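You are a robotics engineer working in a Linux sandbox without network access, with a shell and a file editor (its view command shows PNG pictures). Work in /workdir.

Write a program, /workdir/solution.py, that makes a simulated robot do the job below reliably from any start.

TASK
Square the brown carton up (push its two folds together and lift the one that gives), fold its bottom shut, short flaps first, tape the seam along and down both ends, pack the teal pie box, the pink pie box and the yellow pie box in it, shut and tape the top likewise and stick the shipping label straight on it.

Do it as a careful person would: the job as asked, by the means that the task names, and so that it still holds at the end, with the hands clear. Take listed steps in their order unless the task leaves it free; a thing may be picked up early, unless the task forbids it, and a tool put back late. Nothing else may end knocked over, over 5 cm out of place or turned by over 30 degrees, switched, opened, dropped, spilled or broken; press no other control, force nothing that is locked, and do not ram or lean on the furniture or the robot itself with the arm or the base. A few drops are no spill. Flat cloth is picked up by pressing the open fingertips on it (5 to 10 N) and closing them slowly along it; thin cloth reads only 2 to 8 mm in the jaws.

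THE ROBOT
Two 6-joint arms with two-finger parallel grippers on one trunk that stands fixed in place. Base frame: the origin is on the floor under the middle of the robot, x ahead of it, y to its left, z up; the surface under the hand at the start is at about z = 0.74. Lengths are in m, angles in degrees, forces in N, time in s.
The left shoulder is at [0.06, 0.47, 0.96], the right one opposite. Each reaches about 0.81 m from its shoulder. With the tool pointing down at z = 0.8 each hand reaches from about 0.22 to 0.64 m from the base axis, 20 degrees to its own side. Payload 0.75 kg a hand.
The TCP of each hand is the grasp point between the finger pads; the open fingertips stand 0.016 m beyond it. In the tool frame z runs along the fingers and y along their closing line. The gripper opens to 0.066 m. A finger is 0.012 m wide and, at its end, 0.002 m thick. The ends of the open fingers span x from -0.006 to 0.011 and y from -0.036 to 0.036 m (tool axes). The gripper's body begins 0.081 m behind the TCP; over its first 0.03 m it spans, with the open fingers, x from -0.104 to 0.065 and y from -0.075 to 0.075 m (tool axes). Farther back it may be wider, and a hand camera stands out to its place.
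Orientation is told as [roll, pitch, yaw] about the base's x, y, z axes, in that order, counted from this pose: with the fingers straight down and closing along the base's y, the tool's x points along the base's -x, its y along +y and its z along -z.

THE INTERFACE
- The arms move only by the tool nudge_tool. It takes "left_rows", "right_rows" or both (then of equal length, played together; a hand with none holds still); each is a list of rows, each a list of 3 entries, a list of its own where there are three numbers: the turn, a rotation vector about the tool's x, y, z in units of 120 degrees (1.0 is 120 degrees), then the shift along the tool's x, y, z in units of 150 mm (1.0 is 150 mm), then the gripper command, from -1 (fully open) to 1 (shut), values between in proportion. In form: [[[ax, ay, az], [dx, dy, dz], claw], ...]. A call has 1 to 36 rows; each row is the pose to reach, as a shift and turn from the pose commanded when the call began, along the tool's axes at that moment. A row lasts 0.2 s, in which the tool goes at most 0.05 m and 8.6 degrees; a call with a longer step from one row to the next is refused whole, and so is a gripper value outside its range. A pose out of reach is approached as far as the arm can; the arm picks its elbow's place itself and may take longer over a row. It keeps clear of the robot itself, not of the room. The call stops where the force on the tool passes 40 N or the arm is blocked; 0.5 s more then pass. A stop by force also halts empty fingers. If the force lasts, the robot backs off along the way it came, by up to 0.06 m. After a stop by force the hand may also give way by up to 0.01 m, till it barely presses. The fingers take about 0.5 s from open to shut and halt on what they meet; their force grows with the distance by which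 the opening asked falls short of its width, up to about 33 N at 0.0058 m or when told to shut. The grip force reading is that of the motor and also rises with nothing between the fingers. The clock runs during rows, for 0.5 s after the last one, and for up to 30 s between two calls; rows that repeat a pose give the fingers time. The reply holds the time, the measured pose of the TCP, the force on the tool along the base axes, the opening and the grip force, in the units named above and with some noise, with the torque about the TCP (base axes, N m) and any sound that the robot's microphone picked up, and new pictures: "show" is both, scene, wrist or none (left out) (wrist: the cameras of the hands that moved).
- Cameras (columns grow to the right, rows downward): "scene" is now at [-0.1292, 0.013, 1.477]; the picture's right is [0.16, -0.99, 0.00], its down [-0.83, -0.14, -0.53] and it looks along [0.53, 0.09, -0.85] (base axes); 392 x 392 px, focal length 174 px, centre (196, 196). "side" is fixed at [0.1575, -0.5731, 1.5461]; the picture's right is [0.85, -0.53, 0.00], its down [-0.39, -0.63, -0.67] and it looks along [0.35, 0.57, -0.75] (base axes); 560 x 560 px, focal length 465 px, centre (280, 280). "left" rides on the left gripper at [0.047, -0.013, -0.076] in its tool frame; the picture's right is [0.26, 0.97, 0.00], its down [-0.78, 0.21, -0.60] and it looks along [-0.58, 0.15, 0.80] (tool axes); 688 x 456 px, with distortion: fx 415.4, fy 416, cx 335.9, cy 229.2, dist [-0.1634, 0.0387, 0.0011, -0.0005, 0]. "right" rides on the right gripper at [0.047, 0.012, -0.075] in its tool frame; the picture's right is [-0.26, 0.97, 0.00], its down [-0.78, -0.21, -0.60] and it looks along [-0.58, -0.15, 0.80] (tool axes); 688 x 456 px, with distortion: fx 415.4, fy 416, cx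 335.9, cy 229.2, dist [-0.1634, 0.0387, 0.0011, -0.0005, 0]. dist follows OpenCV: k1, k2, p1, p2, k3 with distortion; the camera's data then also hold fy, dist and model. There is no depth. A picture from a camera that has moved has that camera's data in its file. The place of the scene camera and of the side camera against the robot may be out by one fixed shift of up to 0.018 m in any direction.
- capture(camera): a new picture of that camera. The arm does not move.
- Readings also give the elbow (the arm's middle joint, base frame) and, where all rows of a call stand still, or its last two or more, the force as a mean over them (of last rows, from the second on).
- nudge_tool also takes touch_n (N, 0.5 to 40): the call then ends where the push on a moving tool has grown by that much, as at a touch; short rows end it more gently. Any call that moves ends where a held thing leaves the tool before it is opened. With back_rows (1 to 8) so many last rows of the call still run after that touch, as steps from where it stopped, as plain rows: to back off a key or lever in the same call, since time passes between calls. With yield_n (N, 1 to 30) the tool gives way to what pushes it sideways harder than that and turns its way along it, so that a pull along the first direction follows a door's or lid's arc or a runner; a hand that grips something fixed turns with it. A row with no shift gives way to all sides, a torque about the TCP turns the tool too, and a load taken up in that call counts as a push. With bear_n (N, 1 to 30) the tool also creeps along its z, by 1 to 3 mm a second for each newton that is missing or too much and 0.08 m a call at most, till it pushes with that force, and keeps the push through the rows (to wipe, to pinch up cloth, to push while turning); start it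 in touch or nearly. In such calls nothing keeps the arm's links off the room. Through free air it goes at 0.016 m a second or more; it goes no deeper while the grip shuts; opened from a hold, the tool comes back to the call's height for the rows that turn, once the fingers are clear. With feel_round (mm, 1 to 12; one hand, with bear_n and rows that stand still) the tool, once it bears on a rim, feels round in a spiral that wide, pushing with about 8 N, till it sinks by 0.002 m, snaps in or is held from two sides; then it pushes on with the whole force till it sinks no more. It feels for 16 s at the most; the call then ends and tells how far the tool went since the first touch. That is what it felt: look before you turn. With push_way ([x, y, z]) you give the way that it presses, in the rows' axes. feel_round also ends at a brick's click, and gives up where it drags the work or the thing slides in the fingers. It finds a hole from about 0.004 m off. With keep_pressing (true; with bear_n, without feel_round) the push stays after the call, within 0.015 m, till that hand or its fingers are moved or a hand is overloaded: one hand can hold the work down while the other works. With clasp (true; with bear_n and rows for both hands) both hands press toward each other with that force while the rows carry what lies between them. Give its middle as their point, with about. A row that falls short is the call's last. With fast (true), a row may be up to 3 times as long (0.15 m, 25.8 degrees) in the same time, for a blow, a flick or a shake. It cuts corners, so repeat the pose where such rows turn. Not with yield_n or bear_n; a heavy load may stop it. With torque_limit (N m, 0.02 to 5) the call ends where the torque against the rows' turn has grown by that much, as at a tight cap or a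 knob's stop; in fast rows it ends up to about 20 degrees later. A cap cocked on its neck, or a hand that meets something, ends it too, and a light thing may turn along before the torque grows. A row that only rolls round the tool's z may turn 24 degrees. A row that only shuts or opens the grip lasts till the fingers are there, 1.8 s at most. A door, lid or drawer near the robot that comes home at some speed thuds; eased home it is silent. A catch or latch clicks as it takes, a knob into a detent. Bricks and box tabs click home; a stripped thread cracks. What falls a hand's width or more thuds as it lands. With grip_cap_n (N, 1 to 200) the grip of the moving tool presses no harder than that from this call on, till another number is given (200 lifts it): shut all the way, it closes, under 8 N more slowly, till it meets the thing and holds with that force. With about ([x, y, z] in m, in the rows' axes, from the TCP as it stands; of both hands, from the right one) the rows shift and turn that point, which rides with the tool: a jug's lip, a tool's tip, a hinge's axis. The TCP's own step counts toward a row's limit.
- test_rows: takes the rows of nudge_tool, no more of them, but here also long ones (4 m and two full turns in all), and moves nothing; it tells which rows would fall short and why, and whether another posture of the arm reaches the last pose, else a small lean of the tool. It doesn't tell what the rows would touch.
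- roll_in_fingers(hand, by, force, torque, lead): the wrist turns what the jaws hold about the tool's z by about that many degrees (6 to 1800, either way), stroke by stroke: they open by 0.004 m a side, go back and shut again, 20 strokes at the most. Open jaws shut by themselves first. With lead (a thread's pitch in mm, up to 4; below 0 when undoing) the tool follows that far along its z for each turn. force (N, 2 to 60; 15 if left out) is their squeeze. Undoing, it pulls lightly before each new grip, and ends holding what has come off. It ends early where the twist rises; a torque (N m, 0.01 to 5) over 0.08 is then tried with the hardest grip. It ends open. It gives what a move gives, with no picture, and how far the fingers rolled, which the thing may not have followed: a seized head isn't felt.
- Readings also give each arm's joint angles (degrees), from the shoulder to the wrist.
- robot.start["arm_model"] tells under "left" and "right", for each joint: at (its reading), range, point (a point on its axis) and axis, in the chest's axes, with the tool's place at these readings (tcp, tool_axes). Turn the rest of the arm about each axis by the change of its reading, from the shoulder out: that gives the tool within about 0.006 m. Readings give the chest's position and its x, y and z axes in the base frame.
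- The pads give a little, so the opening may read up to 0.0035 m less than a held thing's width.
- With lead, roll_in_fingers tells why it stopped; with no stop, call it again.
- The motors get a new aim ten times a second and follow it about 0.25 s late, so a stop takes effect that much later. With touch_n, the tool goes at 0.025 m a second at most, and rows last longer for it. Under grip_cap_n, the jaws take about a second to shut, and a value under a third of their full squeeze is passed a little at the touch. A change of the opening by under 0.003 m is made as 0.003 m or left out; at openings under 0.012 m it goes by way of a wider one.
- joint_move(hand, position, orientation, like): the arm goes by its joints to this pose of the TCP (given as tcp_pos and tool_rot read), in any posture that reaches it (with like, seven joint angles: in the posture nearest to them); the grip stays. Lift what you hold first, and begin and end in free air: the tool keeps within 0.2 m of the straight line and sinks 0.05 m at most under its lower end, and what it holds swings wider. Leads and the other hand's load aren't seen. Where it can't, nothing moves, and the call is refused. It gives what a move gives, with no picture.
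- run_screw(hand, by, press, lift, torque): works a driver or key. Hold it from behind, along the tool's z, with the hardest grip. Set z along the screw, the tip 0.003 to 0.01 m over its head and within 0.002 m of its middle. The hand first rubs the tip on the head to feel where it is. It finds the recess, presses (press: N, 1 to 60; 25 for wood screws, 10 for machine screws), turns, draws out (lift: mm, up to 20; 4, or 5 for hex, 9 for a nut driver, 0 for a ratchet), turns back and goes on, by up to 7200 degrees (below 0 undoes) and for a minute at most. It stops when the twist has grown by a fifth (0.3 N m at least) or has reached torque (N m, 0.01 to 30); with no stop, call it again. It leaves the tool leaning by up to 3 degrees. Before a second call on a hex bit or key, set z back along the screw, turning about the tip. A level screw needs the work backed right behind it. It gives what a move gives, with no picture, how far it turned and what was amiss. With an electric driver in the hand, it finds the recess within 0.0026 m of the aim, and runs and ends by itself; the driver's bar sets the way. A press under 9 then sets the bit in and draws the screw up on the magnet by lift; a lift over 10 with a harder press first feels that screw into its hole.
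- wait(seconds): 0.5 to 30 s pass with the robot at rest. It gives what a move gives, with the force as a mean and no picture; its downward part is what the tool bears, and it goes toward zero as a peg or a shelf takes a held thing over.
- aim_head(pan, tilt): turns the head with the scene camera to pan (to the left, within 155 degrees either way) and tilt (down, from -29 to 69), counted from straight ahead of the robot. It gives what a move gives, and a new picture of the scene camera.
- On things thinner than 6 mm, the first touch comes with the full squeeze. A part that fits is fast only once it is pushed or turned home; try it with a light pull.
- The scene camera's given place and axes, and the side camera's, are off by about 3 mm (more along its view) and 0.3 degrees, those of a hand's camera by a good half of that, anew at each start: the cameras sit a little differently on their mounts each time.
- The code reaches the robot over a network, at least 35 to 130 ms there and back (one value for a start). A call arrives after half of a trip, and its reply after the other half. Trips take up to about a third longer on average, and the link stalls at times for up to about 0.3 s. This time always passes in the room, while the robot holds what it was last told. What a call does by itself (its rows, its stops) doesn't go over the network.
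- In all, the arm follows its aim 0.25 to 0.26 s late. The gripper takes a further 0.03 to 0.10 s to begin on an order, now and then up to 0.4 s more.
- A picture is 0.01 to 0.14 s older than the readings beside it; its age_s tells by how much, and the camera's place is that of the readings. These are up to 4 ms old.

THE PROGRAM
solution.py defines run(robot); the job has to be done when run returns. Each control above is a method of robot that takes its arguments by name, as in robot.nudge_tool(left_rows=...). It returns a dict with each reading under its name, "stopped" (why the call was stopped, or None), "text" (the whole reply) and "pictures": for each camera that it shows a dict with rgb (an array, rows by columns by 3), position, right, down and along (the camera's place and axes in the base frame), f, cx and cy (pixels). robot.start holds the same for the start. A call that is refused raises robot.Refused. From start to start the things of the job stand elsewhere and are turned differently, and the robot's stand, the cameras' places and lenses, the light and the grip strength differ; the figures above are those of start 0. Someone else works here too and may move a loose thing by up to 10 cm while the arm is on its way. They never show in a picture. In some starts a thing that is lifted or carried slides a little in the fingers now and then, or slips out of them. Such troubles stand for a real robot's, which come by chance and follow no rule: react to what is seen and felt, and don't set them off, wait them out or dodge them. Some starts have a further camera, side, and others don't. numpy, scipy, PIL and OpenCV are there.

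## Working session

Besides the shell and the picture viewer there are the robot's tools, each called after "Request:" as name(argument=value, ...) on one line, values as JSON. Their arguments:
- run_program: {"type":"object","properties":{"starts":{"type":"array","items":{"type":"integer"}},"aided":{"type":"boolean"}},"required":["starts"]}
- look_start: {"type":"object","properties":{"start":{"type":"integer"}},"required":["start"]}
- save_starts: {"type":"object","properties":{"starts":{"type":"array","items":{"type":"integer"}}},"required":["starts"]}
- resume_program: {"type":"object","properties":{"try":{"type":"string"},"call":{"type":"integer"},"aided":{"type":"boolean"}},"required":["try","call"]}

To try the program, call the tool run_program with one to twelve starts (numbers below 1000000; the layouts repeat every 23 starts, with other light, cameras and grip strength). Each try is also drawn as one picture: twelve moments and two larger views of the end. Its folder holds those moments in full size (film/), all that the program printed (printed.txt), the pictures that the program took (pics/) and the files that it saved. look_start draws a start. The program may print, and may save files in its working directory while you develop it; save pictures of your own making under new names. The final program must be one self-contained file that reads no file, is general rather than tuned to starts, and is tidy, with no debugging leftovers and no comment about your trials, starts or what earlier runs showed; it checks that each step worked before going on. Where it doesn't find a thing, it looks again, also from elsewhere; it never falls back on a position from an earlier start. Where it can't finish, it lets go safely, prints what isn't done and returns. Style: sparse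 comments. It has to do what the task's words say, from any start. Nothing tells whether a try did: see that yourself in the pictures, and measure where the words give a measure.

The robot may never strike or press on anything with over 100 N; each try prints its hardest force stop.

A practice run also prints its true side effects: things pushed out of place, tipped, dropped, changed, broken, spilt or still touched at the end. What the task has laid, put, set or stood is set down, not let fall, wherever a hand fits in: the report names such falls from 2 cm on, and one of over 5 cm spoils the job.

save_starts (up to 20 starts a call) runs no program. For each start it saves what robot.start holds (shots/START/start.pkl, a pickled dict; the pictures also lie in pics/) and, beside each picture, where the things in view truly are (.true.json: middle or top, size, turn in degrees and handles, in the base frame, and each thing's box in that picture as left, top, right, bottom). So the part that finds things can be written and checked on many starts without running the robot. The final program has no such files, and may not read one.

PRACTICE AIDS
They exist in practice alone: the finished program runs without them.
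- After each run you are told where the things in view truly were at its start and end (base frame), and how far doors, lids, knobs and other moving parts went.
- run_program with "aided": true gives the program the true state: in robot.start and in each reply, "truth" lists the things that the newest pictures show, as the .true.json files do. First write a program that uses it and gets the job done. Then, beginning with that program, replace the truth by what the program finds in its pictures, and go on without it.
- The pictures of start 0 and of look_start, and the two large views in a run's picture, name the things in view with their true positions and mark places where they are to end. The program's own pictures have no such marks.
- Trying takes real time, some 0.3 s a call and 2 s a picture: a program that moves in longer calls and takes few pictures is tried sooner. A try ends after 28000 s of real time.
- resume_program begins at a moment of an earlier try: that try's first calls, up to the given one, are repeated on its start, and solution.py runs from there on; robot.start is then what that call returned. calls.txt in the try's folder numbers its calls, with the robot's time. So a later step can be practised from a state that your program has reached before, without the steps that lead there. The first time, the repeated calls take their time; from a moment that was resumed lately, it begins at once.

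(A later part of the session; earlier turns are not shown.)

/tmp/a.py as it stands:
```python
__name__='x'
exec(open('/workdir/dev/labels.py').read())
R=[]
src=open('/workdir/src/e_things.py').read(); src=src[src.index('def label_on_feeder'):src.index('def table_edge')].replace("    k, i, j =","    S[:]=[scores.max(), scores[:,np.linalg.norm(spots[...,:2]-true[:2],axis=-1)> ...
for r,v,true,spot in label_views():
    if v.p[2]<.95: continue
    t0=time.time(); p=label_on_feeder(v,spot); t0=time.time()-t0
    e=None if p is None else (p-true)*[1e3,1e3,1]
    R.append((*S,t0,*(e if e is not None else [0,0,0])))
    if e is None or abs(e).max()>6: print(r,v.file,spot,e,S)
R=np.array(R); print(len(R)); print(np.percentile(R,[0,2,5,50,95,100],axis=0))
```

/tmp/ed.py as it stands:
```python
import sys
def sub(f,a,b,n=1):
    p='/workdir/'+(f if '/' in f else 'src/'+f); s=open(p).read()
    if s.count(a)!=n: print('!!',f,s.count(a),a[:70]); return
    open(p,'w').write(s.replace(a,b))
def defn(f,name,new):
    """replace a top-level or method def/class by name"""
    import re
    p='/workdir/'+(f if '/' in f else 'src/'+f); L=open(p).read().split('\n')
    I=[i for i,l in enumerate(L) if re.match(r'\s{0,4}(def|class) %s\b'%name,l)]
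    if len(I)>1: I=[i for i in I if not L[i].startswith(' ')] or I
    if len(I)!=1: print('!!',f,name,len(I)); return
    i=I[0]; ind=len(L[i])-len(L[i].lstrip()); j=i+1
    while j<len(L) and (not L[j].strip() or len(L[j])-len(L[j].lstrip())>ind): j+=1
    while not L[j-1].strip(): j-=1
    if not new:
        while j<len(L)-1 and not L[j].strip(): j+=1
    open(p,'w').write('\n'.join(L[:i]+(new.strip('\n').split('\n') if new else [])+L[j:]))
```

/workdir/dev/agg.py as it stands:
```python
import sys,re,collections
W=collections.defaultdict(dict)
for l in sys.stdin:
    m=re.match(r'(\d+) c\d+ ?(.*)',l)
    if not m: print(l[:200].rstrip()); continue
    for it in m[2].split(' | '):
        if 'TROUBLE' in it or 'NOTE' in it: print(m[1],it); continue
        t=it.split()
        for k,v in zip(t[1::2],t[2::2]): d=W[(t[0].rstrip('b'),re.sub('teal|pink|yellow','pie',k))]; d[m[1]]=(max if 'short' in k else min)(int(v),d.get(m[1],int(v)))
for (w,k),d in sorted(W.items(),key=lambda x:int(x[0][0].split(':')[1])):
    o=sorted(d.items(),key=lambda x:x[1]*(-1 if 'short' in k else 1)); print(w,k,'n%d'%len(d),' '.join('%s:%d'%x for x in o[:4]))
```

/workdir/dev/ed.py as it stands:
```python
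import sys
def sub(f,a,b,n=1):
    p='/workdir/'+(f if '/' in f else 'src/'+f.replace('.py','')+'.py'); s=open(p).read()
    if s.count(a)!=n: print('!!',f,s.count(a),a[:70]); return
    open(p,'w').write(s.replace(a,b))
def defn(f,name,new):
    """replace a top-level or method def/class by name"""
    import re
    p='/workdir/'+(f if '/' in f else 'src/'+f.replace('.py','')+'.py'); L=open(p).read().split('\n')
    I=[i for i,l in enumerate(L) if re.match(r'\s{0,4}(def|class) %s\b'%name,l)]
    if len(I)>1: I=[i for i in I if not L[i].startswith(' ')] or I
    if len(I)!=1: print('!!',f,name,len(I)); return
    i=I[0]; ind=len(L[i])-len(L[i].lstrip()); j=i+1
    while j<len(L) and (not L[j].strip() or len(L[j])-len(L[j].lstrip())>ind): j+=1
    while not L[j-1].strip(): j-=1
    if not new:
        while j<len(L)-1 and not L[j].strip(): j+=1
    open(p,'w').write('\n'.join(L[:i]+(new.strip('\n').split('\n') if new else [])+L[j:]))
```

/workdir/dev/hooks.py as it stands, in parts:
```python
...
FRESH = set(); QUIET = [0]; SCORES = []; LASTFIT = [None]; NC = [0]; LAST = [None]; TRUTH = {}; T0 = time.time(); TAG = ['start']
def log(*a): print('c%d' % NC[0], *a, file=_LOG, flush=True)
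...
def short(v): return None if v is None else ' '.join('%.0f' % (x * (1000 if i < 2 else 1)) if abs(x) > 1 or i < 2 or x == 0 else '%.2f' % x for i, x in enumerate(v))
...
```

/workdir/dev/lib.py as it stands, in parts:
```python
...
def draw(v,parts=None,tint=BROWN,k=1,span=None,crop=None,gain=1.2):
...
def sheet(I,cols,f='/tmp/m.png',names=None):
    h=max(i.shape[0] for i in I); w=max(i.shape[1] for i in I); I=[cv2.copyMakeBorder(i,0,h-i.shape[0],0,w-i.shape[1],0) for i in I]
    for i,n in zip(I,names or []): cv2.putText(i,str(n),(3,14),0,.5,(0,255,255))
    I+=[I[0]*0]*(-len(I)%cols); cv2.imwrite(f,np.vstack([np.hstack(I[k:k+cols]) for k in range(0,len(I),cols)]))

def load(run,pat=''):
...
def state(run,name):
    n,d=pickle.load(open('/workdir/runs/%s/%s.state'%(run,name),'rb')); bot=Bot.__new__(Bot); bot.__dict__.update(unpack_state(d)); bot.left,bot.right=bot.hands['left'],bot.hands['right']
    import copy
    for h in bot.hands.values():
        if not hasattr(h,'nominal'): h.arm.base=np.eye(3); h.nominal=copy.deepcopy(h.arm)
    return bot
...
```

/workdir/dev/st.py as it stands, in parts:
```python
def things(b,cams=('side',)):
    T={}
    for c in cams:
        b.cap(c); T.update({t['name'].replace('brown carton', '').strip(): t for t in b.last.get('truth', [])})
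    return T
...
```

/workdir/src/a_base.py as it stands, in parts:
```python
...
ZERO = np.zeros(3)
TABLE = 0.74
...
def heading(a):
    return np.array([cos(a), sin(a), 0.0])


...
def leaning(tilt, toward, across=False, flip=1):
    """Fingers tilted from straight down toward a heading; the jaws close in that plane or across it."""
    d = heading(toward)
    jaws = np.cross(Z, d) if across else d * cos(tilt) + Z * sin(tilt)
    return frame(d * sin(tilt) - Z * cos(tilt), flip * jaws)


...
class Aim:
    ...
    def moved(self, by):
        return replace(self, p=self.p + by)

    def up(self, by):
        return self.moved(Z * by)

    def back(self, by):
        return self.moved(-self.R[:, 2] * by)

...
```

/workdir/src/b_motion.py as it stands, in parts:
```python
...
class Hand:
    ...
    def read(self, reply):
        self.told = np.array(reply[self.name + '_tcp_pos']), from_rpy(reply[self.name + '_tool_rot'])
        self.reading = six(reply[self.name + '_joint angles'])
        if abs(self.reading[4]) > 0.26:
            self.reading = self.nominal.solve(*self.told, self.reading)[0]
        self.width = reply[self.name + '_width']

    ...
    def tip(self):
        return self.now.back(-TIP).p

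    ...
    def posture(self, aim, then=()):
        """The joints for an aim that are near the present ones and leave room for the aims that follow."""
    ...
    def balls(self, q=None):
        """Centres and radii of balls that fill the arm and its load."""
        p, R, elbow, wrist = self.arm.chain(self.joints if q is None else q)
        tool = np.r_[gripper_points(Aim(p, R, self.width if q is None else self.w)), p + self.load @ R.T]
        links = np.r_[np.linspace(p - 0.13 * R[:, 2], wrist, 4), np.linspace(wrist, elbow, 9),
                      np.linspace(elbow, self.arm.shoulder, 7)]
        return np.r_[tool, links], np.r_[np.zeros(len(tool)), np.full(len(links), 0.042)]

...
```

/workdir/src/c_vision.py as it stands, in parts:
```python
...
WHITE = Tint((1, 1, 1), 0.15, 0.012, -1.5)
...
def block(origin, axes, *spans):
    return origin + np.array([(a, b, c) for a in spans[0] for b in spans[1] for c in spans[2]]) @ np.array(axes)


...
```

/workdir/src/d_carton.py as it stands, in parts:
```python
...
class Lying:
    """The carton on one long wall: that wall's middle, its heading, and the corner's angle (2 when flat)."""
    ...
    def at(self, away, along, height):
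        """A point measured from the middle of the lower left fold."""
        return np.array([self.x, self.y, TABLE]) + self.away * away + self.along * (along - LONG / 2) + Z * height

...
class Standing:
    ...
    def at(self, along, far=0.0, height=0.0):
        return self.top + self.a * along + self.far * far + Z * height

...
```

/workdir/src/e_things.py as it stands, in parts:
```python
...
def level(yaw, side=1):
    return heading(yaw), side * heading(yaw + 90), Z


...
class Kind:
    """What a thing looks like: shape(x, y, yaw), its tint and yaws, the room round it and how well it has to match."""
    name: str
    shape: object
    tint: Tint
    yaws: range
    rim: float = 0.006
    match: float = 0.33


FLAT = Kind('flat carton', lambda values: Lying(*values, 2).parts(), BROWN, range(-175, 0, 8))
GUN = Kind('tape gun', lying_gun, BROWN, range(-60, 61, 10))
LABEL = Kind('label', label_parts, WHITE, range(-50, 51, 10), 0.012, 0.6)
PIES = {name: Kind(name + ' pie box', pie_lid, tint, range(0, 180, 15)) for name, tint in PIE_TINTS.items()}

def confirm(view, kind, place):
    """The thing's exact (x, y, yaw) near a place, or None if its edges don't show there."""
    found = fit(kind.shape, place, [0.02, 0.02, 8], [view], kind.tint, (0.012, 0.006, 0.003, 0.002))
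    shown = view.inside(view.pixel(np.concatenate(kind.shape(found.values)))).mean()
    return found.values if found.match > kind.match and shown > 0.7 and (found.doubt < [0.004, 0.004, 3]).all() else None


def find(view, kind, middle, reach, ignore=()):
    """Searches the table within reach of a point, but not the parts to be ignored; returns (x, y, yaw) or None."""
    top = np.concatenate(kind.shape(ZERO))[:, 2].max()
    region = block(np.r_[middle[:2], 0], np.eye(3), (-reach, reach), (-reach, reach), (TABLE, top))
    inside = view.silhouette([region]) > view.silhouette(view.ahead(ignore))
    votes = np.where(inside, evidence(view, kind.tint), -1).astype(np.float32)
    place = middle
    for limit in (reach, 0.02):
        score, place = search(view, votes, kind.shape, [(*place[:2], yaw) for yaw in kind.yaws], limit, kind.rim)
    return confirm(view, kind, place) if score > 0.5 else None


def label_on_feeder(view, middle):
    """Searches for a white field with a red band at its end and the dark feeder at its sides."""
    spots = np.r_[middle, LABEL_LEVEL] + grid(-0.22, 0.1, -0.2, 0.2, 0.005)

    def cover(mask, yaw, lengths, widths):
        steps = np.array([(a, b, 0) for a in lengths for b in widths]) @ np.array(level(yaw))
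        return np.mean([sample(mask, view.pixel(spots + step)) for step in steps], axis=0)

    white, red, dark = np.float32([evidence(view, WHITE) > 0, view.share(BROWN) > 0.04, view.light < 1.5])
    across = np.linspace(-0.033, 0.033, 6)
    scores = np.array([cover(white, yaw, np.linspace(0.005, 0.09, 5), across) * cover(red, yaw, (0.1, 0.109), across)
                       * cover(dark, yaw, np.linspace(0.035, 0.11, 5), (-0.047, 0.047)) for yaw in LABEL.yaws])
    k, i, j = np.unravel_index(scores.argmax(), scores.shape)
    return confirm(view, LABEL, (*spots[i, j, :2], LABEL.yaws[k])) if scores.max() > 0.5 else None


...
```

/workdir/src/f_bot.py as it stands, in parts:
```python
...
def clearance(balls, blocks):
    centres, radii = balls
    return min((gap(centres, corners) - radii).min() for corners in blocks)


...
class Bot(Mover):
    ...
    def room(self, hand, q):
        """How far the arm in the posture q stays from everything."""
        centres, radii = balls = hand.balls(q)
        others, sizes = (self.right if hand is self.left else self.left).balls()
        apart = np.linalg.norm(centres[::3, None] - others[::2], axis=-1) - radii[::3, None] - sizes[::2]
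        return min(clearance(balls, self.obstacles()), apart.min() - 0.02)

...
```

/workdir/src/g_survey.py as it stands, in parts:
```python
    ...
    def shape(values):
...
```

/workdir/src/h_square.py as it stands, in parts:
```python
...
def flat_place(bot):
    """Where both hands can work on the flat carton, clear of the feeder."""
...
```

```bash
cd /workdir && python3 - <<'E'
exec(open('/workdir/dev/ed.py').read())
sub('e_things','''    k, i, j = np.unravel_index(scores.argmax(), scores.shape)
    return confirm(view, LABEL, (*spots[i, j, :2], LABEL.yaws[k])) if scores.max() > 0.5 else None
''','''    k, i, j = np.nonzero(scores >= 0.9 * scores.max())
    return confirm(view, LABEL, (*spots[i, j, :2].mean(0), np.take(LABEL.yaws, k).mean())) if scores.max() > 0.75 else None
''')
sub('e_things','    name: str\n','')
sub('e_things',"Kind('flat carton', ","Kind(");sub('e_things',"Kind('tape gun', ","Kind(");sub('e_things',"Kind('label', label_parts, WHITE, range(-50, 51, 10), 0.012, 0.6)","Kind(label_parts, WHITE, range(-50, 51, 10), 0.6)")
sub('e_things',"Kind(name + ' pie box', ","Kind("); sub('l_label',"Kind('label', ","Kind(")
sub('e_things',"    rim: float = 0.006\n",""); sub('e_things',"limit, kind.rim)","limit, 0.006)")
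sub('e_things',"its tint and yaws, the room round it and how well it has to match.","its tint, its yaws and how well its outline has to match.")
E
OMP_NUM_THREADS=1 python3 /tmp/a.py; grep -n "kind\.\(name\|rim\)\|def find\|find=" dev/hooks.py dev/m2.py dev/dry2.py; cat dev/hooks.py dev/m2.py | cut -c1-230
```

```text
071_start2 0057_find_things_left.pkl (0.66, 0.13) [-0.96    6.1951  0.3851] [np.float32(1.0), np.float32(0.4313021)]
073_start13 0057_find_things_left.pkl (0.66, 0.13) [ 9.7824 -0.2321  0.0247] [np.float32(1.0), np.float32(0.5022629)]
077_start15 0621_stick_label_left.pkl (0.66, 0.13) [-6.6001  2.6345  0.4134] [np.float32(0.96666664), np.float32(0.57759863)]
088_start27 0059_find_things_left.pkl (0.66, 0.13) None [np.float32(0.46458334), np.float32(0.33083767)]
119
[[ 0.4646  0.3147  0.1979 -6.6001 -1.9128 -0.979 ]
 [ 0.9029  0.3343  0.2027 -5.315  -1.6305 -0.9445]
 [ 0.9167  0.36    0.2031 -4.98   -0.7895 -0.9011]
 [ 1.      0.4245  0.2289 -2.5204  0.9333 -0.1726]
 [ 1.      0.6     0.3082  0.0258  3.0647  0.4791]
 [ 1.      0.675   0.3153  9.7824  6.1951  0.6078]]
dev/hooks.py:94:def find(view, kind, *a):
dev/hooks.py:98:    if 'pie' in kind.name and 'pie box' in FRESH and r is not None: e = min(TRUTH['pie box'], key=lambda e: norm(r[:2] - e['centre'][:2])); t = np.r_[e['centre'][:2], nearest(e['yaw'], r[2], 180)]
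dev/hooks.py:99:    log('find', kind.name, short(r), 'm%.2f' % LASTFIT[0].match, '| err', None if t is None or r is None else short(r - t)); return r

# ======================= DEV HOOKS =======================
import pickle, time, glob, os, traceback
np.set_printoptions(precision=4, suppress=True, linewidth=200)
DRY = globals().get('DRY', False)
_LOG = open('log.txt', 'w'); _CALLS = open('moves.txt', 'w')
FRESH = set(); QUIET = [0]; SCORES = []; LASTFIT = [None]; NC = [0]; LAST = [None]; TRUTH = {}; T0 = time.time(); TAG = ['start']
def log(*a): print('c%d' % NC[0], *a, file=_LOG, flush=True)
class Spy:
    def __init__(s, r): s.r = r; s.start = r.start; s.Refused = r.Refused
    def __getattr__(s, k):
        def f(**a):
            try: rep = getattr(s.r, k)(**a)
            except s.r.Refused as e: NC[0] += 1; log('REFUSED', k, e); raise
            NC[0] += 1; LAST[0] = rep
            if k == 'nudge_tool' and TAG[0] != 'calibrate' and not DRY: print(NC[0], [f.lineno for f in traceback.extract_stack()[-7:-1] if f.name not in ('call', 'send', 'run', 'follow', 'go')], *['%s %s F%s w%.4f q%s' % (h[0], r
            if rep.get('stopped'): log('STOP', rep['stopped'])
            extra = [l for l in rep['text'].split('\n') if l and not l.startswith(('left', 'right', 'chest', 'head', 't:', 'pictures', 'stop'))]
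            if extra and k != 'capture': log('  TEXT', [e[:150] for e in extra])
            if k == 'capture':
                T = {}
                for t in rep.get('truth', []): T.setdefault(t['name'].replace('brown carton', 'C').strip(), []).append(t)
                al=getattr(BOTS[0],'align',None)
                for t in sum(T.values(),[]) if al else []:
                    if 'centre' in t: t['centre']=about(Z,al[1])@(t['centre']-al[0])+al[2]
                    if 'yaw' in t: t['yaw']+=al[1]
                TRUTH.update(T); FRESH.update(T); s.seen = T
            return rep
        return f
_snap = Bot.snap
BOTS = [None]
def snap(self, name):
    BOTS[0] = self
    v = _snap(self, name)
    if not DRY:
        os.makedirs('v', exist_ok=True); d = dict(v.__dict__); d['rgb'] = cv2.imencode('.png', v.rgb)[1]; d.pop('hidden')
        pickle.dump(dict(view=d, truth=self.robot.seen, white=self.white, carton=self.carton and self.carton.values), open('v/%04d_%s_%s.pkl' % (NC[0], TAG[0], name), 'wb'))
    return v
Bot.snap = snap
def pack_state(o):
    if isinstance(o, (Hand, Arm, Lying, Standing, View)) or type(o).__name__ in ('Grip',): return ('@', type(o).__name__, pack_state(o.__dict__))
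    if isinstance(o, dict): return {k: pack_state(v) for k, v in o.items()}
    return o
def unpack_state(o):
    if isinstance(o, tuple) and len(o) == 3 and isinstance(o[0], str) and o[0] == '@':
        c = globals()[o[1]]; x = c.__new__(c); x.__dict__.update(unpack_state(o[2])); return x
    if isinstance(o, dict): return {k: unpack_state(v) for k, v in o.items()}
    return o
def keep(bot, name):
    if name == 'calibrate' and 'C' in TRUTH: t = TRUTH['C'][0]; bot.align = np.r_[t['centre'][:2], 0], bot.carton.yaw - t['yaw'], np.r_[bot.carton.values[:2], 0]
    log('KEEP', name, 'real %.0f' % (time.time() - T0))
    pickle.dump((NC[0], pack_state({k: v for k, v in bot.__dict__.items() if k not in ('robot', 'left', 'right')})), open(name + '.state', 'wb'))
def restore(robot, run, name):
    n, d = pickle.load(open(glob.glob('/workdir/runs/%s*/%s.state' % (run, name))[0], 'rb')); NC[0] = n
    bot = Bot.__new__(Bot); bot.__dict__.update(unpack_state(d)); bot.left, bot.right = bot.hands['left'], bot.hands['right']; bot.robot = robot
    return bot
_fit = fit
def fit(shape, guess, spread, views, *a, **k):
    t = time.time(); f = _fit(shape, guess, spread, views, *a, **k)
    LASTFIT[0] = f
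    QUIET[0] or log('  FIT', ''.join(v.name[0] for v in views), f.values[:8].round(4), 'sd', f.doubt[:8].round(4) if len(guess) < 9 else '', 'm%.2f n %d %.1fs' % (f.match, f.count, time.time() - t)); return f
def true_carton(bot):
    """(x, y, yaw, corner, flaps) as the truth has it, in the terms of bot.carton."""
    T = {k[1:].strip(): v[0] for k, v in TRUTH.items() if k[0] == 'C' and k in FRESH}
    walls = [T[k]['now'] for k in ('left wall', 'right wall') if k in T] or [180 - T[k]['now'] for k in ('back wall',) if k in T]
    if not walls: return None
    th = np.mean(walls); e = np.array([-cos(th), sin(th), 0]); A, B = [], []
    M = {'': -0.0765 * e, 'back wall': 0.0765 * e, 'left wall': X * 0.1067, 'right wall': -X * 0.1067}
    for k, m in M.items():
        if k in T: A.append(m); B.append(T[k]['centre'])
        for end, sg in (('top', 1), ('bottom', -1)):
            f = (k.split()[0] if k else 'front') + ' %s flap' % end
            if f in T:
                an = T[f]['now']; lg = k in ('', 'back wall'); n = unit(m * Y) if lg else np.sign(m[0]) * np.array([sin(th), cos(th), 0])
                A.append(m + Z * sg * ((0.0505 if lg else 0.0465) + 0.038 * cos(an)) - n * 0.038 * sin(an)); B.append(T[f]['centre'])
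    if len(A) < 4: return None
    A, B = np.array(A), np.array(B); R = Rotation.align_vectors(B - B.mean(0), A - A.mean(0))[0].as_matrix(); c = B.mean(0) - R @ A.mean(0)
    fl = lambda w, end: T.get('%s %s flap' % (w, end), {}).get('now', np.nan)
    if abs(R[2, 2]) < 0.9: p = c + R @ M['']; return np.r_[p[:2], nearest(bearing(-R[:, 0]), -90), th, R[2, 1]]
    end = 'bottom' if R[2, 2] < 0 else 'top'; inv = R[2, 2] < 0
    s = Standing(*c[:2], bearing(R[:, 0]), th if inv else 180 - th, *[fl(w, end) for w in (('back', 'front') if inv else ('front', 'back')) + ('left', 'right')], inverted=inv)
    return np.r_[s.facing(bot.carton.yaw).values, abs(R[2, 2])]
def short(v): return None if v is None else ' '.join('%.0f' % (x * (1000 if i < 2 else 1)) if abs(x) > 1 or i < 2 or x == 0 else '%.2f' % x for i, x in enumerate(v))
_look = look; _refit = refit; _misfit = misfit; _find = find; _touch = Bot.touch; _need = need
def refit(views, guess):
    QUIET[0] = 1; s, c = _refit(views, guess); QUIET[0] = 0; SCORES.append('%.2f' % s); return s, c
def look(bot, *n, **k):
    SCORES.clear(); FRESH.clear(); old = bot.carton.values
    try: return _look(bot, *n, **k)
    finally: log('look', TAG[0], 's' + ','.join(SCORES), '| exp', short(old), '| got', short(bot.carton.values), '| true', DRY or short(true_carton(bot)))
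_shifted = shifted
def shifted(*a):
    m = _shifted(*a); m > 0.002 and log('  shifted %.3f' % m); return m
def find(view, kind, *a):
    QUIET[0] = 1; r = _find(view, kind, *a); QUIET[0] = 0; t = None
    if kind is GUN and 'red tape gun' in FRESH: e = TRUTH['red tape gun'][0]; t = np.r_[(e['centre'] + about(Z, e['yaw']) @ [.1425, -.05, 0])[:2], e['yaw']]
    if kind is LABEL and 'shipping label' in FRESH: e = TRUTH['shipping label'][0]; t = np.r_[(e['centre'] - heading(e['yaw'] + 90) * 0.057)[:2], e['yaw'] + 90]
    if 'pie' in kind.name and 'pie box' in FRESH and r is not None: e = min(TRUTH['pie box'], key=lambda e: norm(r[:2] - e['centre'][:2])); t = np.r_[e['centre'][:2], nearest(e['yaw'], r[2], 180)]
    log('find', kind.name, short(r), 'm%.2f' % LASTFIT[0].match, '| err', None if t is None or r is None else short(r - t)); return r
def touch(self, *a, **k):
    r = _touch(self, *a, **k); log('  touch', {n[0]: round(float(o @ unit(k[n].F)) * 1e3, 1) for n, o in zip(k, r)}); return r
Bot.touch = touch
_taped = taped; _look_inside = look_inside; _return_gun = return_gun
def taped(bot):
    r = _taped(bot); log('taped', r); return r
def look_inside(bot):
    _look_inside(bot); C = bot.carton
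    log('inside', bot.packed, [[int(1e3 * (t['centre'] - C.at(0, 0, -HEIGHT)) @ e) for e in (C.a, C.far, Z)] for t in TRUTH.get('pie box', []) if not DRY and norm((t['centre'] - C.top)[:2]) < .12])
def return_gun(bot, *a):
    import sys; e = sys.exc_info()[1]
    if e: log('GUN TROUBLE', str(e)[:100])
    _return_gun(bot, *a)
_lot = label_on_top
def label_on_top(bot):
    r = _lot(bot); C = bot.carton; t = TRUTH.get('shipping label', [None])[0]
    r and log('on top', short(r), '| true', t and not DRY and short([(t['centre'] - C.top) @ C.a, (t['centre'] - C.top) @ C.far, nearest(t['yaw'] + 90 - C.yaw, 0, 180)])); return r
NAMES = 'calibrate find_things square_up turn_over fold_bottom_shorts bring_to_work shut_and_tape turn_back open_for_packing pack_pies ready_top fold_top_shorts stick_label'.split()
class Stop(BaseException): pass
LASTSTAGE = [None]; TROUBLES = [0, 99]; SKIP = [0]
def _wrap(name, f):
    def wrapped(bot):
        n = name.replace('fold_', '').replace('_and_', '_') + ('2' if len(bot.packed) == 3 and name in ('bring_to_work', 'shut_and_tape') else ''); TAG[0] = n; c = NC[0]
        f(bot)
        if NC[0] > c: keep(bot, n)
        if n == LASTSTAGE[0]: raise Stop
    return wrapped
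for _n in NAMES: globals()[_n] = _wrap(_n, globals()[_n])
_retreat = retreat
def retreat(bot):
    import sys; e = sys.exc_info()[1]
    log('TROUBLE', TAG[0], str(e)[:110], [f.lineno for f in traceback.extract_tb(e.__traceback__) if f.lineno > 1050 and f.name not in ('attempt', 'wrapped')]); TROUBLES[0] += 1
    if not DRY:
        for c in ('scene', 'side'):
            try: bot.robot.capture(camera=c)
            except Exception: pass
    if DRY or TROUBLES[0] >= TROUBLES[1]: raise Stop
    _retreat(bot)
def stages(bot, phase=0, last=None, troubles=3, skip=0):
    LASTSTAGE[0] = last; TROUBLES[1] = troubles; P = dict(list(phases().items())[phase:]); k = next(iter(P)); P[k] = P[k][skip:]
    try: work(bot, P)
    except Stop: pass
    except Exception: log(traceback.format_exc())
```

```bash
cd /workdir && python3 - <<'E'
s=open('dev/hooks.py').read()
s=s.replace("'pie' in kind.name and","kind in PIES.values() and").replace("log('find', kind.name,","log('find', next((k for k, x in dict(PIES, gun=GUN, flat=FLAT).items() if x is kind), 'other'),")
s=s.replace("""    if kind is LABEL and 'shipping label' in FRESH: e = TRUTH['shipping label'][0]; t = np.r_[(e['centre'] - heading(e['yaw'] + 90) * 0.057)[:2], e['yaw'] + 90]\n""","")
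s=s.replace("'m%.2f' % LASTFIT[0].match, '| err'","'m%.2f' % (LASTFIT[0].match if LASTFIT[0] else 0), '| err'")
s+='''_lof = label_on_feeder
def label_on_feeder(view, spot):
    QUIET[0] = 1; r = _lof(view, spot); QUIET[0] = 0; t = None
    if 'shipping label' in FRESH: e = TRUTH['shipping label'][0]; t = np.r_[(e['centre'] - heading(e['yaw'] + 90) * 0.057)[:2], e['yaw'] + 90]
    log('find label', short(r), '| err', None if t is None or r is None else short(r - t)); return r
'''
open('dev/hooks.py','w').write(s)
E
cat dev/dry2.py | cut -c1-260; cat dry.sh; ls runs/088_start27/v | head -40 | tail -22 | tr '\n' ' '; sed -n 1,50p src/d_carton.py
```

```text
# dry run of solution.py with an ideal robot and perception that returns what is expected
import pickle,sys,os,numpy as np,traceback,time
sys.path.insert(0,'/workdir/dev'); from truths import truths
src=open('/workdir/solution.py').read(); D='/tmp/dry'+(sys.argv[1:] or ['0'])[0]; os.makedirs(D,exist_ok=True); os.chdir(D)
LAY=pickle.load(open('/workdir/dev/layouts.pkl','rb'))
def one(s):
    st=pickle.load(open('/workdir/shots/%d/start.pkl'%s,'rb')); G={'DRY':True}; exec(compile(src,'solution.py','exec'),G); T=truths(s); B=[]; out=[]
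    G.update(LAY=LAY[s],TT=T,OUT=out); exec(open('/workdir/dev/dryhooks.py').read(),G)
    class Fake:
        class Refused(Exception): pass
        def __init__(f): f.start=st; f.d=dict(st,text='',stopped=None)
        def move(f,**k):
            d=f.d=dict(f.d)
            for h,b in G['BOT'][0].hands.items():
                q=b.q-b.offset; p,R=b.nominal.pose(q); d[h+'_tcp_pos']=p.tolist(); d[h+'_tool_rot']=G['to_rpy'](R).tolist(); d[h+'_joint angles']=np.degrees(np.insert(q,2,0)).tolist(); d[h+'_width']=G['dry_width'](b)
            d['text']=G['dry_text'](); return d
        nudge_tool=joint_move=wait=move
        def capture(f,camera): return st
        def aim_head(f,pan,tilt): return f.d
    t=time.time(); G['run'](Fake()); L=open('log.txt').read().split('\n')
    print(s,'c%d'%G['NC'][0],' | '.join(G['dry_report']()+[l[:200] for l in L if 'TROUBLE' in l or 'NOTE' in l]))
    if any('Traceback' in l for l in L): print('\n'.join(L[-9:])); sys.exit()
for s in sys.argv[1:] or range(23): one(int(s))
#!/bin/sh
cd /workdir; (python3 dev/dry2.py $(seq 0 2 22) > /tmp/d0.txt 2>&1 & python3 dev/dry2.py $(seq 1 2 22) > /tmp/d1.txt 2>&1; wait); cat /tmp/d0.txt /tmp/d1.txt | grep -v "^The carton" | python3 dev/agg.py
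0057_find_things_left.pkl 0059_find_things_left.pkl 0061_find_things_left.pkl 0064_square_up_scene.pkl 0076_square_up_scene.pkl 0077_square_up_left.pkl 0078_square_up_right.pkl 0085_square_up_scene.pkl 0101_square_up_scene.pkl 0102_square_up_left.pkl 0103_square_up_right.pkl 0110_square_up_scene.pkl 0126_square_up_scene.pkl 0127_square_up_left.pkl 0128_square_up_right.pkl 0135_square_up_scene.pkl 0151_square_up_scene.pkl 0152_square_up_left.pkl 0153_square_up_right.pkl 0160_square_up_scene.pkl 0176_square_up_scene.pkl 0177_square_up_left.pkl # ---------------------------------------------------------------- the carton's shape

LONG, SHORT, HEIGHT, BOARD, FLAP = 0.21, 0.15, 0.101, 0.0034, 0.076
FAR, NEAR, LEFT, RIGHT = range(4)


def carton_parts(centre, a, b, corner, upper, lower):
    """Walls and flaps. a runs along the long walls, b across; upper and lower are the flaps' angles."""
    c = np.cross(a, b)
    slant = a * cos(corner) + b * sin(corner)
    out = a * sin(corner) - b * cos(corner)
    sides = [(-slant * SHORT / 2, a, -b, LONG, 0), (slant * SHORT / 2, a, b, LONG, 0),
             (a * LONG / 2, slant, out, SHORT, 0.004), (-a * LONG / 2, slant, -out, SHORT, 0.004)]
    parts = []
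    for i, (middle, along, normal, width, short) in enumerate(sides):
        edge = HEIGHT / 2 - short
        parts.append(block(centre + middle, (along, c, normal), (-width / 2, width / 2), (-edge, edge), (0, BOARD)))
        for end, angle in ((c, upper[i]), (-c, lower[i])):
            axes = along, end * cos(angle) - normal * sin(angle), normal * cos(angle) + end * sin(angle)
            thick = np.interp(angle, (0, 90), (0, -BOARD / 2)) + np.array([0, BOARD])
            parts.append(block(centre + middle + end * edge, axes, (0.003 - width / 2, width / 2 - 0.003), (0, FLAP), thick))
    return parts


class Lying:
    """The carton on one long wall: that wall's middle, its heading, and the corner's angle (2 when flat)."""

    def __init__(self, x, y, yaw, corner):
        self.values = self.x, self.y, self.yaw, self.corner = x, y, yaw, corner
        self.along, self.away = heading(yaw), heading(yaw + 90)
        self.axes = about(Z, yaw + 90)
        self.centre = self.at(0, LONG / 2 + SHORT / 2 * cos(corner), BOARD + SHORT / 2 * sin(corner))
        self.spread = 0.02, 0.02, 6, 0.1 if corner < 3 else 12

    def at(self, away, along, height):
        """A point measured from the middle of the lower left fold."""
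        return np.array([self.x, self.y, TABLE]) + self.away * away + self.along * (along - LONG / 2) + Z * height

    def like(self, *values):
        return Lying(*values, *self.values[len(values):])

    def variants(self):
        return [Lying(*self.values[:3], corner) for corner in (2, 20, 45, 75, 100)]

    def parts(self):
        return carton_parts(self.centre, self.along, Z, self.corner, [0] * 4, [0] * 4)


class Standing:
    """The carton on end: the middle and heading of its upper opening, its corner's angle and its upper flaps."""
```

```bash
cd /workdir && cat > /tmp/a.py <<'E'
exec(open('/workdir/dev/lib.py').read())
I=[]
for r in ('088_start27','075_start17'):
    V=load(r,'square_up_scene'); v=V[1]
    b=state(r,'find_things'); print(r,b.edge,b.gun,b.label,flat_place(b),v.carton)
    I.append(draw(v,None,k=3,gain=1.1,crop=(np.array([.5,-.2,.74]),(900,560))))
sheet(I,2)
LAY=pickle.load(open('/workdir/dev/layouts.pkl','rb'))
print(LAY[4])
E
python3 /tmp/a.py; cat dev/dryhooks.py | cut -c1-250; sed -n '/^class Hand/,/^class Mover/p' src/b_motion.py
```

```text
088_start27 0.23000000000000007 [  0.5817  -0.594  -19.1361] [ 0.5694  0.051  18.0768] [  0.486  -0.115 -90.   ] (np.float64(0.486), np.float64(-0.11499999999999998), np.float64(-90.0), 2)
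075_start17 0.28200000000000014 [  0.6076  -0.5998 -20.8436] [ 0.5612  0.069  -0.7584] [  0.486  -0.105 -90.   ] (np.float64(0.47), np.float64(-0.10499999999999998), np.float64(-90.0), 2)
{'edge': np.float64(0.22600000000000006), 'pies': {'teal': array([  0.441,   0.106, 175.   ]), 'pink': array([  0.447,   0.185, 175.   ]), 'yellow': array([  0.441,   0.106, 175.   ])}, 'gun': array([  0.5769,  -0.6065, -19.4981]), 'feeder': array([ 0.6497,  0.067 , 18.    ])}
import traceback
BOT=[None]; WORST={}
_init=Bot.__init__
def __init__(s,r): _init(s,r); BOT[0]=s
Bot.__init__=__init__
View.balance=lambda s,w:None
def table_white(v): return 1
def table_edge(v): return LAY['edge']
def fit(shape,guess,spread,*a,**k): return Fit(np.array(guess,float),np.array(spread)*0.1,1.0,200)
def misfit(*a): return 0
shifted=misfit
def scan_flaps(v,c,e): return c
import os
if os.environ.get('PITCH'):
    def measure_grip(bot): return Grip(float(os.environ['PITCH']))
def find(view,kind,*a):
    if kind is FLAT: t=TT['brown carton'][0]; return np.r_[t['centre'][:2],t['yaw']]
    if kind.tint is PAPER: C=BOT[0].carton; return np.r_[C.at(.057,.035)[:2],C.yaw-180] if LAID else None
    if kind is GUN: return LAY['gun']
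    if kind is LABEL: t=TT['shipping label'][0]; return np.r_[np.array(t['centre'][:2])-heading(t['yaw']+90)[:2]*0.057,t['yaw']+90]
    P=sorted(TT['pie box'],key=lambda t:norm(t['centre'][:2]-LAY['pies']['teal'][:2])); t=P[list(PIES.values()).index(kind)]; return np.r_[t['centre'][:2],t['yaw']%180]
def dry_width(h):
    if h.w: return h.w
    n=[f.name for f in traceback.extract_stack()]
    return 0.022 if 'take_gun' in n or h.weight>1.5 else 0.047 if 'pack_pie' in n else 0.0023
def touch(s,depth=0,**aims):
    s.go(**aims); return [ZERO]*len(aims)
Bot.touch=touch
def dry_text(): return ''
def _where():
    fs=[f for f in traceback.extract_stack() if f.filename=='solution.py']; tr=any(f.name=='travel' for f in fs)
    fs=[f for f in fs if f.name not in('go','follow','swing','jump','settle','grip','attempt','wrapped','travel','face','touch','withdraw','pinch','let_go','play','dab','_short')]
    if fs[-1].name=='run' and len(fs)>1: fs.pop()
    return ('T/' if tr else '')+'%s:%d%s'%(fs[-1].name[:9],fs[-1].lineno,'b' if TAG[0].endswith('2') else '')
def _check(bot,paths):
    w=_where(); n=max(map(len,paths.values())); first=True
    def bad(k,v,lim):
        if v<lim: WORST.setdefault(w,{})[k]=min(WORST.get(w,{}).get(k,9),v)
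    for i in sorted({*range(0,n,2),n-1}):
        B={}
        for name,h in bot.hands.items():
            q,wd,_=paths[name][min(i,len(paths[name])-1)] if name in paths else (h.q,None,0); old=h.w; h.w=old if wd is None else wd; ld=h.load; h.load=ld[:0]; B[name]=h.balls(q); h.w=old; h.load=ld
            if name not in paths: continue
            bad(name[0]+'lim%d'%(h.arm.room(q).argmin()+1),h.arm.room(q).min(),0.08); bad(name[0]+'sing',abs(q[4]),0.1); bad(name[0]+'elbow',np.degrees(q[2])/1e3,0.032)
            for k,t in bot.things.items(): bad(name[0]+':'+k,clearance(B[name],t),-0.006 if k=='table' else 0.004)
            if bot.carton and (w.startswith('T/') or 'pie' in w or 'take_lab' in w) and i: bad(name[0]+':carton',clearance(B[name],bot.carton.parts()),0.008 if w[0]=='T' else 0.002)
        (a,r),(b,s)=B.values(); bad('arms',(np.linalg.norm(a[::2,None]-b[::2],axis=-1)-r[::2,None]-s[::2]).min(),0.02)
_run=Mover.run; _jump=Mover.jump
def _r(s,paths,**o): _check(s,paths); _run(s,paths,**o)
def _j(s,h,q):
    ok=WORST.copy(); _check(s,{h.name:[(v,None,0) for v in np.linspace(h.q,q,16)]}); WORST.get(_where(),{}).pop(h.name[0]+'sing',0); _jump(s,h,q)
Mover.run=_r; Mover.jump=_j
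def dry_report(): return [k+' '+' '.join('%s %.0f'%(a,b*1e3) for a,b in v.items()) for k,v in WORST.items() if v]

def _short(h,aims):
    w=_where()
    for a in aims:
        d=norm(h.arm.pose(h.arm.solve(a.p,a.R,h.q)[0])[0]-a.p)
        if d>0.0015: WORST.setdefault(w,{})[h.name[0]+'short']=max(WORST.get(w,{}).get(h.name[0]+'short',0),d)
_follow=Mover.follow; _travel=Bot.travel
def follow(s,options=None,**paths):
    for n,p in paths.items(): _short(s.hands[n],p)
    _follow(s,options,**paths)
def travel(s,name,aim,then=()): _short(s.hands[name],[aim]); _travel(s,name,aim,then)
Mover.follow=follow; Bot.travel=travel

View.stripe=lambda *a:True
DONE=[]
_pack_pie=pack_pie
def pack_pie(bot,c): _pack_pie(bot,c); DONE.append(PIE_TINTS[c])
View.area=lambda s,t,p: float(t in DONE)
LAID=[]
_lay=lay_label
def lay_label(*a): _lay(*a); LAID.append(1)
_swing=Mover.swing
def swing(s,h,q,w=None):
    if len(h.load) and h.q[4]*q[4]<0: log('NOTE crossing with load',_where(),np.degrees(h.q[3:]).round(),np.degrees(q[3:]).round())
    if os.environ.get('SW') and len(h.load) and h.weight==0: log('NOTE',*np.degrees(q).round().astype(int),'r%.0f'%(1e3*s.room(h,q)))
    _swing(s,h,q,w)
Mover.swing=swing
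if os.environ.get('BENT'):
    _bf=bend_flap
    def bend_flap(bot,to,rest):
        _bf(bot,to,rest)
        if to<0: bot.carton=bot.carton.with_flaps(left=float(os.environ['BENT']))
class Hand:
    """One arm's state, its calibration and the sag and friction that its commands make up for."""
    STIFFNESS = np.array([50, 143, 166, 30, 37, 20.0])
    SLACK = np.radians([0.16, 0.33, 0.27, 0.13, 0.14, 0.12])

    def __init__(self, name, start):
        self.name = name
        self.arm, self.nominal = (Arm(start['arm_model'][name], start['chest position']) for _ in range(2))
        self.offset, self.mount = np.zeros(6), np.zeros(6)
        self.way, self.bias = np.zeros(6), np.zeros(6)
        self.w, self.F, self.firm, self.lost = 0.066, ZERO, False, True
        self.carry()
        self.read(start)
        self.halt()
        picture, (p, R) = start['pictures'][name], self.told
        self.eye = R.T @ (picture['position'] - p)
        self.gaze = R.T @ unit(picture['along'] - 0.18 * np.asarray(picture['down']))

    def carry(self, weight=0.0, load=np.zeros((0, 3)), centre=ZERO, point=ZERO):
        """Sets the load's weight and, in tool axes, its outline, its centre and the point that pushes."""
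        self.weight, self.load, self.centre, self.point = weight, load, centre, point

    def read(self, reply):
        self.told = np.array(reply[self.name + '_tcp_pos']), from_rpy(reply[self.name + '_tool_rot'])
        self.reading = six(reply[self.name + '_joint angles'])
        if abs(self.reading[4]) > 0.26:
            self.reading = self.nominal.solve(*self.told, self.reading)[0]
        self.width = reply[self.name + '_width']

    @property
    def joints(self):
        return self.reading + self.offset

    @property
    def now(self):
        return Aim(*self.arm.pose(self.joints), self.width)

    @property
    def tip(self):
        return self.now.back(-TIP).p

    @property
    def aim(self):
        return Aim(*self.arm.pose(self.q), self.w, self.F)

    def beyond(self, aim):
        """The step from where an aim puts the point that pushes to where that is."""
        return self.now.p - aim.p + (self.now.R - aim.R) @ self.point

    def give(self, q, F):
        """How far the joints give under the arm's uncompensated weight, the load and the force F."""
        p, R, elbow, wrist = self.arm.chain(q)
        axes, points = self.arm.axes(q)
        shoulder = self.arm.shoulder
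        loads = [(shoulder + 0.88 * (elbow - shoulder), 3.25 * Z, 2), (elbow + 0.62 * (wrist - elbow), 3.05 * Z, 3),
                 (wrist + 0.45 * (p - wrist), 2.22 * Z, 6), (p + R @ self.point, F, 6),
                 (p + R @ self.centre, self.weight * Z, 6)]
        torque = sum((np.cross(at - points, f) * axes).sum(1) * (np.arange(6) < n) for at, f, n in loads)
        return torque / self.STIFFNESS

    def order(self):
        """The joint command that brings the arm to rest at self.q."""
        give = self.give(self.q, self.F)
        if self.firm and abs(give[0]) > 0.002:
            self.way[0] = np.sign(give[0])
        return self.q - self.offset + give + 0.95 * (self.SLACK + 0.42 * abs(give)) * self.way + self.bias

    def advance(self, q, w, F):
        self.bias = self.bias * np.exp(-abs(q - self.q).max() / 0.25)
        self.way = np.clip(self.way + (q - self.q) / 0.002, -1, 1)
        self.q, self.w, self.F = q, self.w if w is None else w, F

    def halt(self):
        self.q, self.F, self.lost = self.joints, ZERO, True
        self.way, self.bias = np.zeros(6), np.zeros(6)
        self.sent = self.nominal.pose(self.reading + self.give(self.q, ZERO))

    def leeway(self, q, aims):
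        """How far the wrist stays from its limits and from its straight posture on the way through the aims."""
        least = self.arm.room(q)[3:].min()
        for aim in aims:
            q = self.arm.solve(aim.p, aim.R, q, [np.copysign(1, q[4])])[0]
            least = min(least, self.arm.room(q)[3:].min(), 2 * abs(q[4]), 2.6 - abs(q[3]))
        return least

    def posture(self, aim, then=()):
        """The joints for an aim that are near the present ones and leave room for the aims that follow."""
        options = []
        for wrist in [(a, b, c) for a in (-1.5, 0, 1.5) for b in (-1, 1) for c in (-2, 0, 2)]:
            q = self.arm.solve(aim.p, aim.R, np.r_[ZERO, wrist])[0]
            if not any(np.allclose(q, other) for other in options):
                options.append(q)
        return min(options, key=lambda q: abs(q - self.q).sum() + 30 * max(0, 0.4 - self.leeway(q, then))
                   + 2 * max(0, abs(q[3]) - 1.6) + 8 * (len(self.load) > 0 > q[4] * self.q[4]))

    def ease(self, aims):
        return self.leeway(self.posture(aims[0], aims), aims)

    def reaches(self, aim, margin=0.1):
        return self.arm.solve(aim.p, aim.R, self.posture(aim))[1] > margin

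    def viewing(self, target, turn, tilt, roll, distance):
        """The aim from which the camera sees the target; turn counts from the shoulder's line to it."""
        R = leaning(tilt, bearing(target - self.arm.shoulder) + turn, True) @ about(Z, roll)
        return Aim(target - R @ (self.eye + self.gaze * distance), R, 0.066)

    def balls(self, q=None):
        """Centres and radii of balls that fill the arm and its load."""
        p, R, elbow, wrist = self.arm.chain(self.joints if q is None else q)
        tool = np.r_[gripper_points(Aim(p, R, self.width if q is None else self.w)), p + self.load @ R.T]
        links = np.r_[np.linspace(p - 0.13 * R[:, 2], wrist, 4), np.linspace(wrist, elbow, 9),
                      np.linspace(elbow, self.arm.shoulder, 7)]
        return np.r_[tool, links], np.r_[np.zeros(len(tool)), np.full(len(links), 0.042)]

    def bodies(self):
        """The arm as convex sets of points."""
        p, R, elbow, wrist = self.arm.chain(self.joints)
        finger, cube = FINGER + Y * self.width / 2, lattice(*[(-0.008, 0.008)] * 3) * 5
        ends = p - 0.13 * R[:, 2], wrist, elbow, self.arm.shoulder
        return ([p + part @ R.T for part in (finger, finger * [1, -1, 1], *GRIPPER)]
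                + [np.concatenate(np.linspace(a + cube, b + cube, 6)) for a, b in zip(ends, ends[1:])])


class Mover:
```

View /tmp/m.png

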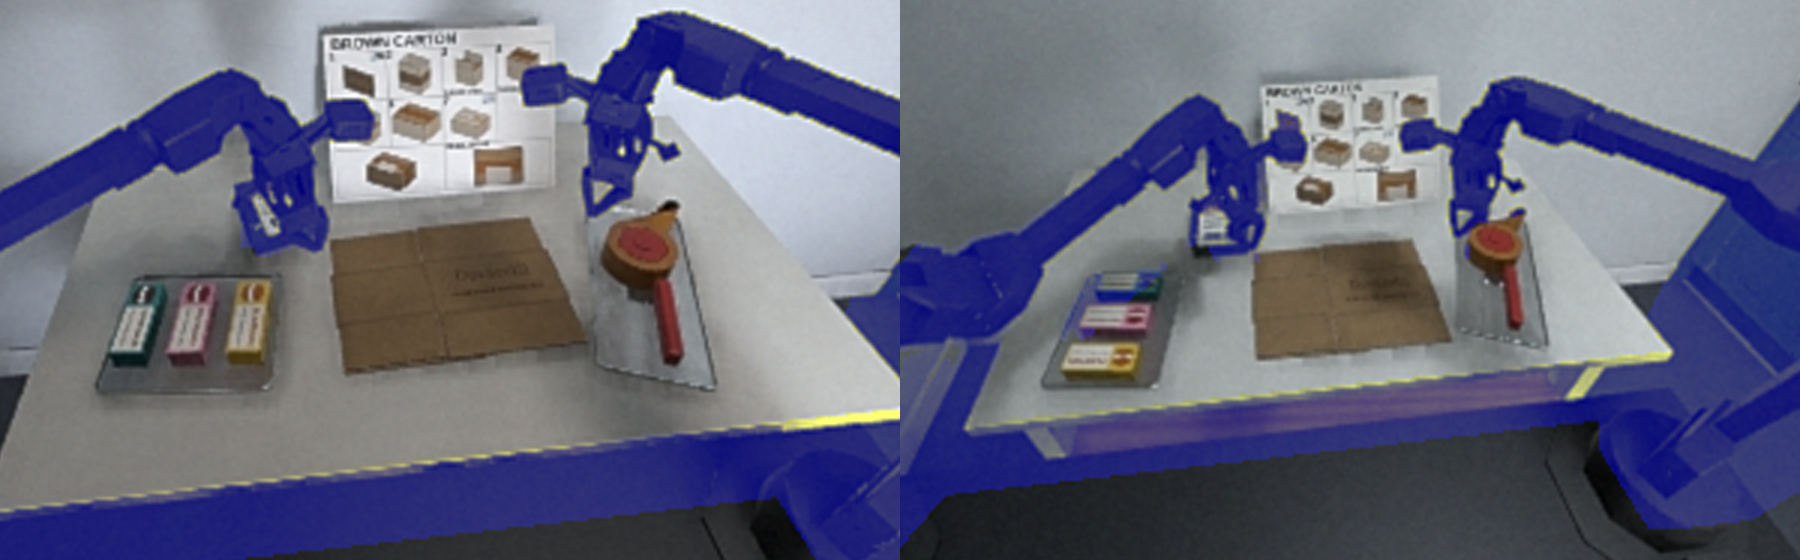

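```bash
cd /workdir && cat > /tmp/a.py <<'E'
exec(open('/workdir/dev/lib.py').read())
for r in ('088_start27','075_start17'):
    bot=state(r,'find_things'); tray=[block(np.r_[bot.gun[:2],TABLE],level(bot.gun[2]),(-.312,.028),(-.031,.129),(0,.011))]
    for x in (.486,.478,.47,.462):
      for yaw in (-90,-96):
        for y in np.arange(-0.075, -0.13, -0.004):
            place=np.array([x,y,yaw])
            if clearance((np.concatenate(FLAT.shape(place)), 0), bot.things['feeder']) > 0.005: break
        flat=Lying(*place,2)
        h=tip(flat.at(-.138, min(0.112, flat.y + 0.19), 0.0015), flat.axes @ leaning(48, -5, flip=-1), 0)
        out=[]
        for a in (h,h.up(.07).back(.03),h.moved(-.01*flat.away)):
            q=bot.left.posture(a); out+=[np.degrees(bot.left.arm.room(q).min()).round(),np.degrees(q[2]).round(),(1e3*clearance(bot.left.balls(q),bot.things['robot'])).round()]
        o2=[]
        for away in (-.085,-.065,-.045):
            b=tip(flat.at(away,.38,.0015), flat.axes @ leaning(45, 90), 0.06, ZERO, y=-0.03); bot.right.w=.06; q=bot.right.posture(b); B=bot.right.balls(q)
            o2+=['%.0f/%.0f/%.0f'%(1e3*clearance(B,tray),1e3*clearance(B,bot.things['gun']),np.degrees(bot.right.arm.room(q).min()))]
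        print(place,np.array(out,int),*o2)
E
python3 /tmp/a.py; grep -n "^FINGER\|^GRIPPER" -A3 src/*.py | head -20
```

```text
[  0.486  -0.107 -90.   ] [ 6 56 22 18 61 39  6 57 16] -5/-7/38 -0/-2/36 3/-12/34
[  0.486  -0.091 -96.   ] [12 69 25 24 74 40 12 70 18] 3/2/41 3/3/40 3/8/38
[  0.478  -0.107 -90.   ] [ 6 57 17 18 62 34  7 58 11] -5/-7/38 -3/-4/37 3/-8/35
[  0.478  -0.095 -96.   ] [12 69 19 24 74 35 13 71 13] 3/0/42 3/2/40 3/2/39
[  0.47   -0.087 -90.   ] [ 7 58 12 18 62 29  7 58  5] 3/2/39 3/4/38 4/6/36
[  0.47   -0.095 -96.   ] [12 70 14 25 75 30 13 71  8] 0/-3/43 3/2/41 3/2/40
[  0.462  -0.075 -90.   ] [ 7 60  7 19 64 23  8 60 -1] 3/6/40 6/13/38 10/18/37
[  0.462  -0.079 -96.   ] [13 71  8 25 76 23 13 72  1] 3/4/41 3/7/42 6/11/40
[  0.486  -0.099 -90.   ] [ 6 56 22 17 61 39  6 57 16] -5/-7/38 -4/-4/36 3/2/34
[  0.486  -0.087 -96.   ] [11 69 24 24 74 40 12 70 18] 2/2/42 3/2/40 3/2/39
[  0.478  -0.099 -90.   ] [ 6 57 17 18 62 34  6 58 11] -5/-7/39 -5/-7/37 1/-0/35
[  0.478  -0.087 -96.   ] [12 69 19 24 74 34 12 71 13] 1/1/43 3/1/41 3/2/39
[  0.47   -0.099 -90.   ] [ 6 57 12 18 62 29  7 58  5] -5/-9/40 -5/-7/38 -2/-3/36
[  0.47   -0.087 -96.   ] [12 70 14 24 75 29 13 71  7] 1/0/43 0/1/42 3/2/40
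[  0.462  -0.099 -90.   ] [ 7 58  7 18 63 23  7 59 -1] -5/-10/40 -5/-7/39 -5/-6/37
[  0.462  -0.087 -96.   ] [12 71  9 25 76 23 13 72  1] 3/1/42 0/-1/42 3/-0/41
src/b_motion.py:6:FINGER = np.concatenate([lattice(x, y, (z, z)) for x, y, z in [
src/b_motion.py-7-    ((-0.004, 0.006), (0, 0.002), TIP), ((-0.01, 0.011), (0, 0.008), 0.002), ((-0.016, 0.017), (0, 0.014), -0.014),
src/b_motion.py-8-    ((-0.022, 0.022), (0.003, 0.02), -0.03), ((-0.028, 0.028), (0.006, 0.027), -0.045),
src/b_motion.py-9-    ((-0.028, 0.028), (0.006, 0.027), -0.06)]])
src/b_motion.py:10:FINGER = np.unique(FINGER, axis=0)
src/b_motion.py:11:GRIPPER = [lattice((-0.022, 0.022), (-0.076, 0.076), (-0.096, -0.072)),
src/b_motion.py-12-           lattice((0.035, 0.058), (-0.033, 0.033), (-0.09, -0.068)),
src/b_motion.py-13-           lattice((-0.12, -0.04), (-0.024, 0.024), (-0.135, -0.095))]
src/b_motion.py-14-
```

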